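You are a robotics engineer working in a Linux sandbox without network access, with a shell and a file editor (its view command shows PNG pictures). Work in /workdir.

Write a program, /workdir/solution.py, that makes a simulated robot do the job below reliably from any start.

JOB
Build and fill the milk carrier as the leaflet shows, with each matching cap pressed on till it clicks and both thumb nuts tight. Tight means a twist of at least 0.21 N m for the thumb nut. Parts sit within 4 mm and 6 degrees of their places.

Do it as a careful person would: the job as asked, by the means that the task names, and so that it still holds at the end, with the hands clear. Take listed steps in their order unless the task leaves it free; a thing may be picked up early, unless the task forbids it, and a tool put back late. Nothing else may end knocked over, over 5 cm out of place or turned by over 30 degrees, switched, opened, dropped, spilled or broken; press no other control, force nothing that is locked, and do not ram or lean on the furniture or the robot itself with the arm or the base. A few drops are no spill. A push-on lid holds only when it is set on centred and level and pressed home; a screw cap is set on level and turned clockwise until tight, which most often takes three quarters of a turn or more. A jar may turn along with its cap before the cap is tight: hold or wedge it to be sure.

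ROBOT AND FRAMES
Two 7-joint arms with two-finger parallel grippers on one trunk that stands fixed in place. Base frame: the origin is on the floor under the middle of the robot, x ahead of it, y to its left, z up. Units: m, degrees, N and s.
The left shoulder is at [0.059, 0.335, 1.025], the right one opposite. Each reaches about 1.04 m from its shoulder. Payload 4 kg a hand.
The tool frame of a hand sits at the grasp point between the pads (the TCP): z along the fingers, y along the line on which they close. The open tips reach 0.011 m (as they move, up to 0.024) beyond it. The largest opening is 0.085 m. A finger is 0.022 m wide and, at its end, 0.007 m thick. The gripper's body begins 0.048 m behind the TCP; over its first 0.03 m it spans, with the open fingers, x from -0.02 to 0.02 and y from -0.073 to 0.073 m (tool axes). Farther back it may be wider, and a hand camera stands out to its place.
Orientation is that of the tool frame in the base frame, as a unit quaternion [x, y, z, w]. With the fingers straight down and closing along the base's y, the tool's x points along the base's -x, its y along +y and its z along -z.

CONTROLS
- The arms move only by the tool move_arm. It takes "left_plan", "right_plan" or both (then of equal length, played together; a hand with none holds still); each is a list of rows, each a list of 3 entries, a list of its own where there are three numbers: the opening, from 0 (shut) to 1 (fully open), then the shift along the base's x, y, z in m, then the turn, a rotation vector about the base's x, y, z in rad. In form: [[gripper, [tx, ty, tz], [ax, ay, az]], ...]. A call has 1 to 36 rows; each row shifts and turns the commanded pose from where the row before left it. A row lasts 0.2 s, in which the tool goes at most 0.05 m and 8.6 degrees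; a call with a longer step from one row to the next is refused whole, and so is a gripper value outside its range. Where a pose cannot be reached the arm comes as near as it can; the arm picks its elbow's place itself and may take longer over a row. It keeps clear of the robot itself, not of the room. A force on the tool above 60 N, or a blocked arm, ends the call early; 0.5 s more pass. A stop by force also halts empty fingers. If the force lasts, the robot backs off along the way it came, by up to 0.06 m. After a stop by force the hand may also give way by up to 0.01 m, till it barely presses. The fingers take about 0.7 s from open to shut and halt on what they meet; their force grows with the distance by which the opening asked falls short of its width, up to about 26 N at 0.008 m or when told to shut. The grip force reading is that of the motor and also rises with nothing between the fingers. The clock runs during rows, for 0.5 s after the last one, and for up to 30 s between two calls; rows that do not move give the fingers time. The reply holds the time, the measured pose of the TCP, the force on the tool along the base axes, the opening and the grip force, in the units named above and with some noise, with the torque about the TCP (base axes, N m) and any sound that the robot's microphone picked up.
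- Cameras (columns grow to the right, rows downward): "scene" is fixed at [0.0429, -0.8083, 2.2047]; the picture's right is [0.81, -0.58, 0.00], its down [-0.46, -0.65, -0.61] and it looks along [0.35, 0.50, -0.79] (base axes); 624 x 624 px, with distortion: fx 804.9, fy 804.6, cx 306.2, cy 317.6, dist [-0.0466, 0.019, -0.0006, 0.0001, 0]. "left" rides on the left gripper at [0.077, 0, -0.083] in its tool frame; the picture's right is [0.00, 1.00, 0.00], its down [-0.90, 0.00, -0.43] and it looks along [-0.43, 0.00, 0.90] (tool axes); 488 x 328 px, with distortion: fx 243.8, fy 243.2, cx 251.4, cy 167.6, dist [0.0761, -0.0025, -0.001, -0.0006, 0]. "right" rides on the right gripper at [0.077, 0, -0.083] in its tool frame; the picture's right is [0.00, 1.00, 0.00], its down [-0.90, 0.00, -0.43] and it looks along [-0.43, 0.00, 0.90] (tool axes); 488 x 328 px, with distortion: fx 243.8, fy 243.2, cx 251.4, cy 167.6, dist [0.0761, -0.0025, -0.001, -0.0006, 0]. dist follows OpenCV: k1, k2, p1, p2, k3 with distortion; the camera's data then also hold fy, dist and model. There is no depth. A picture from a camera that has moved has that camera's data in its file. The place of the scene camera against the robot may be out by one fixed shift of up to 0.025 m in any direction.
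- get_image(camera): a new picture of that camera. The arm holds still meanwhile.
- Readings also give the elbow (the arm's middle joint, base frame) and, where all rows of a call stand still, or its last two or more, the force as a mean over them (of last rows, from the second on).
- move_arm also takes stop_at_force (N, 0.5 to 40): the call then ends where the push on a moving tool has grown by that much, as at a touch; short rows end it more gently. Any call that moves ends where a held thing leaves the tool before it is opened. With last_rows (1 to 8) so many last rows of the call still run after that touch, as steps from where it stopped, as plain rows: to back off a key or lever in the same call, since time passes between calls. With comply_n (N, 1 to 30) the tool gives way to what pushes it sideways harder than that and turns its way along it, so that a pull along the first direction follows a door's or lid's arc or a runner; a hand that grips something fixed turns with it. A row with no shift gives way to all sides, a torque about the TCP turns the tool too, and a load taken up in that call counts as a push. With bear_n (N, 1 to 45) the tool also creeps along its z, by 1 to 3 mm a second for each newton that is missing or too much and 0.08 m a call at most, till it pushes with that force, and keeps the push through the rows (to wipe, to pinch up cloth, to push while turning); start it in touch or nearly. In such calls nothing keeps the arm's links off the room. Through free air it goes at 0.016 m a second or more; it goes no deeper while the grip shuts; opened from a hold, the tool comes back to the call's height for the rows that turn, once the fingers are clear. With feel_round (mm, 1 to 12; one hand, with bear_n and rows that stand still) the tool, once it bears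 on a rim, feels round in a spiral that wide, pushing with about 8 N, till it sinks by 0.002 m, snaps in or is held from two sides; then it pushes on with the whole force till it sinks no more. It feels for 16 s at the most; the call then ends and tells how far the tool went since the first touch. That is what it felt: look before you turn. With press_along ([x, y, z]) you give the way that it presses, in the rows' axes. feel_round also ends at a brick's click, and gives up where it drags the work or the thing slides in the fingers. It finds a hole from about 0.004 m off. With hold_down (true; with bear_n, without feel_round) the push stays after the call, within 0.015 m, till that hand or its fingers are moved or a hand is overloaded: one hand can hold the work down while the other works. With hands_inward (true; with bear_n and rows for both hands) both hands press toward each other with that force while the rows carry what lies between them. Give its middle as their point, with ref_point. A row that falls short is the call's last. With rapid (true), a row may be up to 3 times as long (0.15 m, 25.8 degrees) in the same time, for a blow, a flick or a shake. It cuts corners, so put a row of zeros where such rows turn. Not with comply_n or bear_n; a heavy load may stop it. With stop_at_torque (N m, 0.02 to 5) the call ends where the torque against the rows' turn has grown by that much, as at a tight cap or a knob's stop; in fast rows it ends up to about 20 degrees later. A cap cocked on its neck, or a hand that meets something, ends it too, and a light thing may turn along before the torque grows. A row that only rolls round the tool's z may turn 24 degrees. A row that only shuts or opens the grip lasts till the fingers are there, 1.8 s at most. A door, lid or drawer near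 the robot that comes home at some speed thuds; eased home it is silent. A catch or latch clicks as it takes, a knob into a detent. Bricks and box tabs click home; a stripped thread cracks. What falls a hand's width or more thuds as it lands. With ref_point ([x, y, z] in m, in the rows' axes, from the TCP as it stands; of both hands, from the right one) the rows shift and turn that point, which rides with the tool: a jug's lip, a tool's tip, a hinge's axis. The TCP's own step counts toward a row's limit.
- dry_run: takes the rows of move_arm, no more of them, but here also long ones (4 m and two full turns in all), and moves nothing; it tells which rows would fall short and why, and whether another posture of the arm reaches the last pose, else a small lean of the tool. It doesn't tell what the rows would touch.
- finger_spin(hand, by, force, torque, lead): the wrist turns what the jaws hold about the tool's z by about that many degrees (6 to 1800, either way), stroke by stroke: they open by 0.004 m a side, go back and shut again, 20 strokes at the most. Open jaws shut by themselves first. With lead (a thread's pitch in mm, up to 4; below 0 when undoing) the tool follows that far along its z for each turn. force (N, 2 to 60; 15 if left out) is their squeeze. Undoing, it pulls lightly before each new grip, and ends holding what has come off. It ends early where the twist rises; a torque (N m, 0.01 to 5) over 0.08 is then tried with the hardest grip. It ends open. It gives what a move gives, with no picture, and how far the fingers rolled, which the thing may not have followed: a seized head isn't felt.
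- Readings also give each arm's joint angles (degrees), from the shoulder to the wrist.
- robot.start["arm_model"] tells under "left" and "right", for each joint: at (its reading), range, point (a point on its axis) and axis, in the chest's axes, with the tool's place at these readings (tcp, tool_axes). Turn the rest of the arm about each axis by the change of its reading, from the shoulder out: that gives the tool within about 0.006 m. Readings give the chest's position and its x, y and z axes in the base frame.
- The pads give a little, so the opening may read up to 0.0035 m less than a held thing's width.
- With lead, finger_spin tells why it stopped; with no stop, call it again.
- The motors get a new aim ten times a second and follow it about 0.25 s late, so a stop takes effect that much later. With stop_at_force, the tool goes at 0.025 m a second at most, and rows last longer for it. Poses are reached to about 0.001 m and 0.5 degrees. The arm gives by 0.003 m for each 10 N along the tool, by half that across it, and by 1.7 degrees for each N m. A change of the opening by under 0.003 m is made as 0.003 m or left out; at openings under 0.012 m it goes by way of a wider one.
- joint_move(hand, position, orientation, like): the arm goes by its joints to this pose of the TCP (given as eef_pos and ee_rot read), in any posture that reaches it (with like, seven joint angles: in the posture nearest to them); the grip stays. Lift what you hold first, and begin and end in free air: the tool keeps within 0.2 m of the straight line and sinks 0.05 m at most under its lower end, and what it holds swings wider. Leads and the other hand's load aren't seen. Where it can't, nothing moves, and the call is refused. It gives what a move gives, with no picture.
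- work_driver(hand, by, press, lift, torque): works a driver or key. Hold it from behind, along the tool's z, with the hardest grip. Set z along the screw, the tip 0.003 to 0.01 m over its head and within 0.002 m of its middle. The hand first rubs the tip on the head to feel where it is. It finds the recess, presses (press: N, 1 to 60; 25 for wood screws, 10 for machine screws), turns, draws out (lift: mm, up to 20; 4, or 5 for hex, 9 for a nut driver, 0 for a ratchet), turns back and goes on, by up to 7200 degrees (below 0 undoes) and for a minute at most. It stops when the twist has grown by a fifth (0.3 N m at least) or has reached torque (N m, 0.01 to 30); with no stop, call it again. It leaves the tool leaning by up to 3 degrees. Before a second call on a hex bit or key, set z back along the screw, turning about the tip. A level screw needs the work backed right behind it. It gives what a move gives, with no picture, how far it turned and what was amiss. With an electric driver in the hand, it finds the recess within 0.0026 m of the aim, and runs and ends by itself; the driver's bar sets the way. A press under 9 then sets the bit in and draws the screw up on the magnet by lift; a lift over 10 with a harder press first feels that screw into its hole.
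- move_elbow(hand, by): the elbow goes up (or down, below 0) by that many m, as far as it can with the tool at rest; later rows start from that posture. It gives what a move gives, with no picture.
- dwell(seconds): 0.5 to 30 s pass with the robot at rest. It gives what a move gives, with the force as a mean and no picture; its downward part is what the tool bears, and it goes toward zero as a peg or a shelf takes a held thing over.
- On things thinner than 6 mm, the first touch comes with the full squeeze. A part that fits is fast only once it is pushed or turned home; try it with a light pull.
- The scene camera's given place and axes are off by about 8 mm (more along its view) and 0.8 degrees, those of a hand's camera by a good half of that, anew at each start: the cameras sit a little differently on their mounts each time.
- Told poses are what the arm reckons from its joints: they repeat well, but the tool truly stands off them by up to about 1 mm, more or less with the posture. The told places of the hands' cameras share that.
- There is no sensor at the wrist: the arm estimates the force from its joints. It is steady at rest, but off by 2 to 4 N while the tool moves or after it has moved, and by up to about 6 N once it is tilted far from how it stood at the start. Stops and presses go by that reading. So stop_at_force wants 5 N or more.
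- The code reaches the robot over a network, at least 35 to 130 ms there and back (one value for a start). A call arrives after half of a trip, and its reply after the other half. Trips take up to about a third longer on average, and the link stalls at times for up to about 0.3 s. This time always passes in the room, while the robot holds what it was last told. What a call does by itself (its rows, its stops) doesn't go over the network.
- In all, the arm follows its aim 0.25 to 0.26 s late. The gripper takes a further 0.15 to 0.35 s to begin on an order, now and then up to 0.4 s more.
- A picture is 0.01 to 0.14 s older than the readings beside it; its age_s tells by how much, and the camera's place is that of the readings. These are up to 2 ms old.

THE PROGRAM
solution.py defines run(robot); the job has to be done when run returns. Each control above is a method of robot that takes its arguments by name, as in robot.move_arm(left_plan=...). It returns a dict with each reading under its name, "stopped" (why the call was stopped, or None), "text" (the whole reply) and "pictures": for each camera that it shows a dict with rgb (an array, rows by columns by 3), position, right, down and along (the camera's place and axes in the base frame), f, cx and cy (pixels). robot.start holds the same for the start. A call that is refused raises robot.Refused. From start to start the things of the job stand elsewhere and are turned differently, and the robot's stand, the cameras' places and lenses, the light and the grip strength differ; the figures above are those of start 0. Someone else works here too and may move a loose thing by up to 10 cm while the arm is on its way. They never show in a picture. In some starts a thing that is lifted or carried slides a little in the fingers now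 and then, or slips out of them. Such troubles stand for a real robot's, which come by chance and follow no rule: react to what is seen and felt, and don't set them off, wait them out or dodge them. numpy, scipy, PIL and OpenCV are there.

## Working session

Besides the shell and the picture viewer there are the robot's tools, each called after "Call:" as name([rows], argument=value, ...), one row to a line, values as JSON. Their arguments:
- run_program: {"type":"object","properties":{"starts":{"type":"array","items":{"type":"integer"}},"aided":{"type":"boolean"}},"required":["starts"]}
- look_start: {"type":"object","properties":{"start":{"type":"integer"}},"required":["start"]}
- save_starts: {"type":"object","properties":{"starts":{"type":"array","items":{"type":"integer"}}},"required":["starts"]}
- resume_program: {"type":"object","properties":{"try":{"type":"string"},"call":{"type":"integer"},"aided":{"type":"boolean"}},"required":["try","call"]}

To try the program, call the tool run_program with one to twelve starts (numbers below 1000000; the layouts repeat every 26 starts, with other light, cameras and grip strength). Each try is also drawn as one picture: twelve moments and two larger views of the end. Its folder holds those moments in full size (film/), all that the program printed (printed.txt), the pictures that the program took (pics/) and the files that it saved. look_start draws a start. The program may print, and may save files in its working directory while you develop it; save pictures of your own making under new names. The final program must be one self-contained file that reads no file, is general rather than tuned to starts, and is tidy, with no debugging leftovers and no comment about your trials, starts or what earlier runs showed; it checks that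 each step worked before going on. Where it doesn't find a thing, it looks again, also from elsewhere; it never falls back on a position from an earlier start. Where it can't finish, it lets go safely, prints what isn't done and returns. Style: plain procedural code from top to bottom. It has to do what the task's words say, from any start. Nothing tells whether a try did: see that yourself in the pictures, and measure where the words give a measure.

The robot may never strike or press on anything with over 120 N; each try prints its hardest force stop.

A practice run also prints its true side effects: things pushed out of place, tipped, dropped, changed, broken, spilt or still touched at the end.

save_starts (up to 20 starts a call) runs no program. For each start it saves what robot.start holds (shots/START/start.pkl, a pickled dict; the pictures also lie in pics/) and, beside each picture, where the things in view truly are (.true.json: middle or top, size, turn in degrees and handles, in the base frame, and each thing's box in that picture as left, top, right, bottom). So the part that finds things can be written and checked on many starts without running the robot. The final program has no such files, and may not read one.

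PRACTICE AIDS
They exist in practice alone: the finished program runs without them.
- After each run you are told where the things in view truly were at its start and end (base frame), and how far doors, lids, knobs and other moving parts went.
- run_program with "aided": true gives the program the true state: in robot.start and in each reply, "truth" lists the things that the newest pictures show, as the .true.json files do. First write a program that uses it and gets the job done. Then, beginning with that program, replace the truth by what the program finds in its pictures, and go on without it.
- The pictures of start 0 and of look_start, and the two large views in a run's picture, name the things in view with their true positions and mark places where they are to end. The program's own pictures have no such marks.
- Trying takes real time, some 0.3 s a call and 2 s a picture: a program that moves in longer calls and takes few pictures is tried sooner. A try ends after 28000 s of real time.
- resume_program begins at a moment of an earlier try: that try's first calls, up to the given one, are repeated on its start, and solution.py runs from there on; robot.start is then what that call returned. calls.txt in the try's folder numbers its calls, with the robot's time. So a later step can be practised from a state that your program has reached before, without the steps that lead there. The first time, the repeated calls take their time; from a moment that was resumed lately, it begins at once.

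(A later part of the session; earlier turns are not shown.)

View /tmp/m.png

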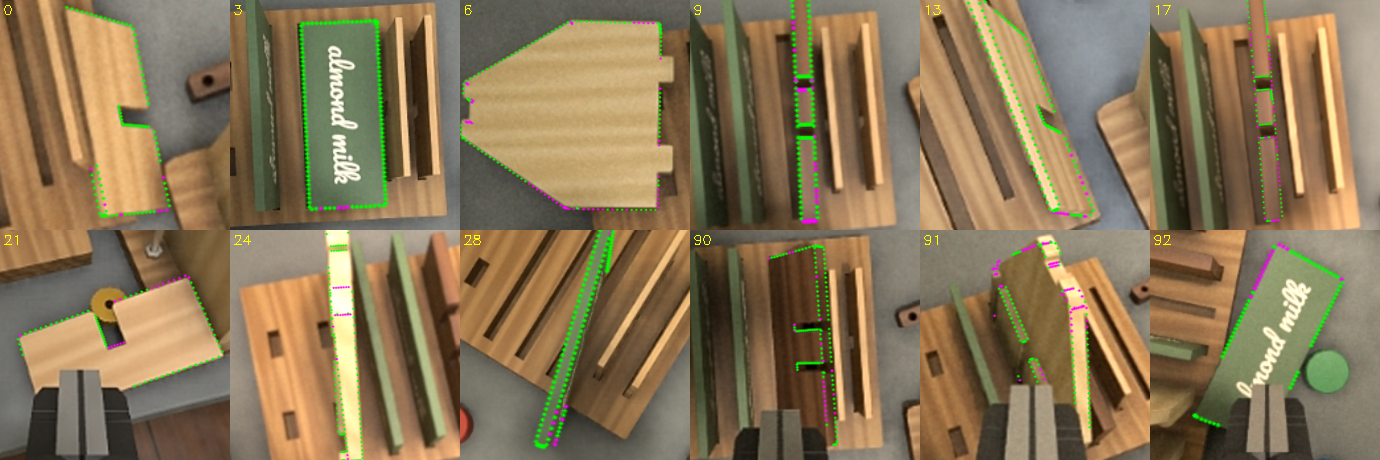

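```bash
cd /workdir; ls; wc -l src/*.py; cat src/a_base.py
```

```text
bak
dev
pics
runs
shots
solution.py
src
start0
   329 src/a_base.py
   227 src/b_models.py
   336 src/c_vision.py
   207 src/c_wvision2.py
   231 src/d_plan.py
   289 src/e_look.py
   353 src/f_handle.py
   251 src/g_build.py
  2223 total
"""Build the milk carrier, fill it, cap the bottles and screw the handle on.

Things are modelled as boxes and edges. Colours find them, their edges give their exact
places, and every move is checked against the boxes before it is made.
Lengths are in metres and angles in radians. A "frame" is a 4 x 4 pose. A "pose" of a hand is
(x, y, z, twist, lean about x, lean about y), where twist is the heading of its camera side.
"""
import itertools
from collections import namedtuple

import cv2
import numpy as np
from scipy.optimize import least_squares
from scipy.sparse import csr_matrix
from scipy.sparse.csgraph import dijkstra
from scipy.spatial.transform import Rotation

DEG = np.pi / 180
TABLE = 0.74
SIDES = ("left", "right")
DOWN = np.diag([1.0, -1.0, -1.0])
UP = np.array([0, 0, 1.0, 0, 0, 0])
NOTHING = np.zeros((0, 4, 4))
WIDEST = 0.085
WRIST, UPPER_ARM, FOREARM = 0.3097, 0.4208, 0.3143
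CAMERA_AT = np.array([0.077, 0.0, -0.083])
CAMERA_AXES = np.array([[0, 1, 0], [-0.9027, 0, -0.4303], [-0.4303, 0, 0.9027]]).T

DICE = np.random.default_rng(1)
STATE = {}   # the robot and its last reply
HANDS = {}   # for each hand: shoulder, aim, opening, camera mount, what it holds and how
THINGS = {}  # for each thing found: its kind and its frame


class Trouble(Exception):
    """A step could not be done."""


class Blocked(Trouble):
    """There is no clear way to a pose."""


class Dropped(Trouble):
    """A thing has left the fingers; the arguments are its name and the hand."""


# ---------------------------------------------------------------- geometry

def frame(x=0.0, y=0.0, z=0.0, yaw=0.0, tilt=(0.0, 0.0)):
    result = np.eye(4)
    result[:3, :3] = cv2.Rodrigues(np.array([0.0, 0.0, yaw]))[0] @ cv2.Rodrigues(np.array([*tilt, 0.0], float))[0]
    result[:3, 3] = x, y, z
    return result


def placed(where, points):
    return np.asarray(points) @ where[:3, :3].T + where[:3, 3]


def yaw_of(where):
    return np.arctan2(where[1, 0], where[0, 0])


def wrapped(angle, period=2 * np.pi):
    return (angle + period / 2) % period - period / 2


def unit(vectors):
    return vectors / (np.linalg.norm(vectors, axis=-1, keepdims=True) + 1e-12)


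def box(x0, x1, y0, y1, z0, z1):
    """A box as a matrix whose columns are its three half axes and its middle."""
    result = np.diag([abs(x1 - x0) / 2, abs(y1 - y0) / 2, abs(z1 - z0) / 2, 1.0])
    result[:3, 3] = (x0 + x1) / 2, (y0 + y1) / 2, (z0 + z1) / 2
    return result


def beam(start, end, across):
    """A box from start to end with the half axis `across` and a third one of across[3]."""
    result = np.eye(4)
    along = (np.array(end) - start) / 2
    result[:3] = np.column_stack([along, across[:3], unit(np.cross(along, across[:3])) * across[3], along + start])
    return result


def cylinder(radius, z0, z1):
    return [frame(yaw=k * 45 * DEG) @ box(-0.96 * radius, 0.96 * radius, -0.4 * radius, 0.4 * radius, z0, z1)
            for k in range(4)]


def gaps(moving, fixed, far=0.03):
    """For each set of boxes in `moving`, its least distance from the `fixed` boxes, up to `far`."""
    result = np.full(len(moving), far)
    if not len(fixed):
        return result
    apart = np.abs(moving[:, :, None, :3, 3] - fixed[:, :3, 3])
    apart -= np.abs(moving[:, :, None, :3, :3]).sum(-1) + np.abs(fixed[:, :3, :3]).sum(-1)
    k, i, j = np.nonzero(apart.max(-1) < far)
    a, b = moving[k, i, :3], fixed[j, :3]
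    rows_a, rows_b = a[:, :, :3].transpose(0, 2, 1), b[:, :, :3].transpose(0, 2, 1)
    crossed = np.cross(unit(rows_a)[:, :, None], unit(rows_b)[:, None]).reshape(-1, 9, 3)
    axes = unit(np.concatenate([rows_a, rows_b, crossed + 1e-9], 1))
    gap = np.abs(axes @ (a - b)[:, :, 3:])[..., 0] - np.abs(axes @ a[:, :, :3]).sum(2) - np.abs(axes @ b[:, :, :3]).sum(2)
    np.minimum.at(result, k, gap.max(1))
    return result


def clear_of(points, boxes):
    """How far each point lies outside all the boxes."""
    result = np.ones(len(points))
    for each in boxes:
        result = np.minimum(result, (np.abs((points - each[:3, 3]) @ unit(each[:3, :3].T).T) - np.linalg.norm(each[:3, :3], axis=0)).max(1))
    return result


def lowest_of(boxes):
    return (boxes[..., 2, 3] - np.abs(boxes[..., 2, :3]).sum(-1)).min(-1)


def hidden(eye, points, boxes, slack=0.0015):
    """Which points a box hides from the eye."""
    if not len(boxes):
        return np.zeros(len(points), bool)
    inverse = np.linalg.inv(boxes)
    start = inverse[:, :3, :3] @ eye + inverse[:, :3, 3]
    step = np.einsum("bij,pj->pbi", inverse[:, :3, :3], points - eye) + 1e-12
    near, far = (-np.sign(step) - start) / step, (np.sign(step) - start) / step
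    through = np.minimum(far.min(2), 1) - np.maximum(near.max(2), 0)
    return through.max(1) * np.linalg.norm(points - eye, axis=1) > slack


# ---------------------------------------------------------------- the hands

def tip_of(opening):
    """How far the finger tips reach beyond the TCP."""
    return np.sqrt(0.0602 ** 2 - (opening / 2 - 0.0047) ** 2) - 0.0358


def hand_boxes(opening):
    tip, half, swing = tip_of(opening), opening / 2, 0.8 * (1 - opening / WIDEST) - 0.119
    boxes = [box(-0.02, 0.02, -0.045, 0.045, -0.08, -0.048), box(-0.0375, 0.0375, -0.044, 0.044, -0.14, -0.075),
             box(-0.056, -0.03, -0.025, 0.025, -0.118, -0.08), box(0.03, 0.1, -0.016, 0.016, -0.118, -0.08),
             box(-0.047, 0.083, -0.047, 0.047, -0.175, -0.133), box(-0.046, 0.046, -0.046, 0.046, -0.36, -0.175)]
    for s in (-1, 1):
        knuckle = np.array([0, s * (0.0306 + 0.0317 * np.cos(swing)), -0.083 + 0.0317 * np.sin(swing)])
        boxes += [box(-0.011, 0.011, s * half, s * (half + 0.008), tip - 0.038, tip),
                  box(-0.009, 0.009, s * half, s * (half + 0.0145), tip - 0.038, tip - 0.008),
                  box(-0.0195, 0.0195, s * (half + 0.001), s * (half + 0.031), tip - 0.06, tip - 0.038),
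                  beam([0, s * (half + 0.025), tip - 0.048], knuckle, [0.0195, 0, 0, 0.0075]),
                  box(-0.0195, 0.0195, s * 0.03, knuckle[1] + s * 0.0075, -0.095, knuckle[2] + 0.007)]
    return np.array(boxes)


def frames_of(poses):
    poses = np.atleast_2d(poses)
    result = np.tile(np.eye(4), (len(poses), 1, 1))
    turn = Rotation.from_rotvec(poses[:, 3:4] * [0, 0, 1]) * Rotation.from_rotvec(poses[:, [4, 5, 5]] * [1, 1, 0])
    result[:, :3, :3] = turn.as_matrix() @ DOWN
    result[:, :3, 3] = poses[:, :3]
    return result


def frame_of(pose):
    return frames_of(pose)[0]


def azimuth(side, point):
    away = np.asarray(point)[..., :2] - HANDS[side]["shoulder"][:2]
    return np.arctan2(away[..., 1], away[..., 0])


def poses_of(side, frames, twist_near=None):
    """The poses for tool frames, with the twist that keeps the last joint nearest to its middle."""
    frames = np.reshape(frames, (-1, 4, 4))
    turn = Rotation.from_matrix(frames[:, :3, :3] @ DOWN)
    near = azimuth(side, frames[:, :3, 3] - WRIST * frames[:, :3, 2]) if twist_near is None else twist_near
    twist = near + wrapped(2 * np.arctan2(*turn.as_quat().T[2:]) - near)
    lean = (Rotation.from_rotvec(-twist[:, None] * [0, 0, 1]) * turn).as_rotvec()
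    return np.column_stack([frames[:, :3, 3], twist, lean[:, :2]])


def pose_of(side, where, twist_near=None):
    return poses_of(side, where, twist_near)[0]


def other(side):
    return SIDES[side == "left"]


def parking(side):
    heading = HANDS[side]["heading"]
    return np.array([*(HANDS[side]["shoulder"][:2] + 0.41 * np.array([np.cos(heading), np.sin(heading)])), 1.04, heading, 0, 0])


def limits(side, poses):
    """With the elbow on top, the margins of the wrist's distance from the shoulder and from the parked hand, of the upper arm's rise and of the wrist's bend and roll."""
    poses = np.atleast_2d(poses)
    frames = frames_of(poses)
    across, along = frames[:, :3, 0], frames[:, :3, 2]
    wrist = frames[:, :3, 3] - WRIST * along
    line = wrist - HANDS[side]["shoulder"]
    distance = np.linalg.norm(line, axis=1)
    line = unit(line)
    cosine = np.clip((distance ** 2 + FOREARM ** 2 - UPPER_ARM ** 2) / (2 * distance * FOREARM), -1, 1)[:, None]
    forearm = cosine * line - np.sqrt(1 - cosine ** 2) * unit([0, 0, 1] - line * line[:, 2:])
    bend = np.arccos(np.clip((forearm * along).sum(1), -1, 1))
    rough = poses[:, 3] - azimuth(side, wrist)
    roll = rough + wrapped(np.arctan2((np.cross(across, forearm) * along).sum(1), (across * forearm).sum(1)) - rough)
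    upper = distance[:, None] * line - FOREARM * forearm
    rise = np.arctan2(upper[:, 2], (upper[:, :2] * unit(line[:, :2])).sum(1))
    parked = np.linalg.norm(wrist[:, :2] - parking(other(side))[:2], axis=1)
    return np.array([0.727 - distance, distance - 0.35, parked - 0.24, 0.2 * (83 * DEG - rise),
                     0.2 * (113 * DEG - bend), 0.2 * (bend - 18 * DEG), 0.2 * (167 * DEG - np.abs(roll))])


def reach(side, poses):
    """How far inside the arm's easy reach the poses lie; below zero they lie outside it."""
    return limits(side, poses).min(0)


def between(poses, step=0.045, turn=8 * DEG):
    """The poses after the first one, with as many put between them as the steps need."""
    result = []
    for a, b in zip(poses[:-1], poses[1:]):
        count = int(max(1, np.ceil(np.linalg.norm((b - a)[:3]) / step - 1e-6), np.ceil(np.linalg.norm((b - a)[3:]) / turn - 1e-6)))
        while count > 1 and turned(np.linspace(a, b, count + 1)).max() > turn:
            count += 1
        result.extend(np.linspace(a, b, count + 1)[1:])
    return np.array(result)


def gone(poses):
    """The length of the way up to each pose, with turns counted as the way of a point on a part's rim."""
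    return np.concatenate([[0], np.cumsum(np.linalg.norm(np.diff(poses, axis=0) * [1, 1, 1, 0.15, 0.15, 0.15], axis=1))])


def evenly(poses, step):
    """Poses at even steps along the way through these, after the first one, starting and ending gently."""
    way = gone(poses)
    times = np.linspace(0, 1, int(way[-1] / step) + 4)
    speeds = np.minimum(np.minimum(times[1:], 1 - times[:-1]) * len(times), 3)
    return np.column_stack([np.interp(np.cumsum(speeds) / speeds.sum() * way[-1], way, values) for values in np.transpose(poses)])


def turns(poses):
    axes = frames_of(poses)[:, :3, :3]
    return Rotation.from_matrix(axes[1:] @ axes[:-1].transpose(0, 2, 1)).as_rotvec()


def turned(poses):
    return np.linalg.norm(turns(poses), axis=1)


def tool(side):
    """The tool frame as the arm last read it."""
    reply = STATE["reply"]
    result = np.eye(4)
    result[:3, :3] = Rotation.from_quat(reply[side + "_ee_rot"]).as_matrix()
    result[:3, 3] = reply[side + "_eef_pos"]
    return result


def reading(side, name):
    return np.array(STATE["reply"][side + "_" + name], float)


def read_pose(side):
    roll = HANDS[side]["roll sign"] * reading(side, "joint angles")[6] * DEG
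    where = tool(side)
    return pose_of(side, where, azimuth(side, where[:3, 3] - WRIST * where[:3, 2]) + roll)


def begin(robot):
    STATE.clear()
    THINGS.clear()
    STATE.update(robot=robot, reply=robot.start, clicks=0)
    chest = np.array(robot.start["chest axes"], float)
    for side in SIDES:
        model = robot.start["arm_model"][side]
        HANDS[side] = {"shoulder": robot.start["chest position"] + np.array(model["point"][1]) @ chest,
                       "roll sign": -np.sign(np.dot(model["axis"][6], model["tool_axes"][2])),
                       "opening": WIDEST, "mount": np.zeros(6), "holds": None, "hold": None, "grip": np.eye(4)}
        HANDS[side]["aim"] = read_pose(side)
        HANDS[side]["heading"] = azimuth(side, HANDS[side]["aim"])


def rows_for(side, path):
    """The arm takes rows to four decimals, so they are rounded in such a way that the errors don't add up."""
    grip = float(np.clip(HANDS[side]["opening"] / WIDEST, 0, 1))
    sums = np.hstack([path[:, :3], np.cumsum(np.vstack([np.zeros(3), turns(path)]), axis=0)])
    return [[grip, row[:3], row[3:]] for row in np.diff(sums.round(4), axis=0).round(4).tolist()]


def take_reply(reply):
    STATE["reply"] = reply
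    STATE["clicks"] += "snap" in str(reply.get("heard"))
    for side, hand in HANDS.items():
        if hand["holds"]:
            THINGS[hand["holds"]]["at"] = tool(side) @ hand["grip"]
    return reply


def play(paths, **options):
    """Lead each hand along its path of poses. Returns why the arms were stopped, or None."""
    plans = {side: rows_for(side, path) for side, path in paths.items()}
    for first in range(0, max(map(len, plans.values())), 36):
        stopped = take_reply(STATE["robot"].move_arm(**{side + "_plan": rows[first:first + 36] for side, rows in plans.items()}, **options))["stopped"]
        if stopped:
            break
    for side, path in paths.items():
        error = pose_of(side, tool(side), path[-1, 3]) - path[-1]
        if not stopped and "bear_n" not in options and (np.abs(error).max() > 0.04 or np.linalg.norm(error[:3]) > 0.007):
            stopped = "fell short"
        if stopped and "row's line" in stopped:
            line = np.vstack([path[0], between(path, 0.0002, 0.2 * DEG)])
            HANDS[side]["aim"] = line[np.argmin(np.linalg.norm((line - path[-1] - error) * [1, 1, 1, 0.03, 0.03, 0.03], axis=1))]
        else:
            HANDS[side]["aim"] = read_pose(side) if stopped or "bear_n" in options else path[-1]
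    return stopped


def move(side, *poses, step=0.045, turn=8 * DEG, rest=0, opening=None, **options):
    """Go through the poses in straight lines and rest for some rows. Returns why the arm was stopped, or None."""
    hand = HANDS[side]
    if opening is not None:
        hand["opening"] = opening
    path = np.array([hand["aim"], *between([hand["aim"], *poses], step, turn)])
    return play({side: np.concatenate([path, np.tile(path[-1], (rest if poses else max(rest, 1), 1))])}, **options)
```

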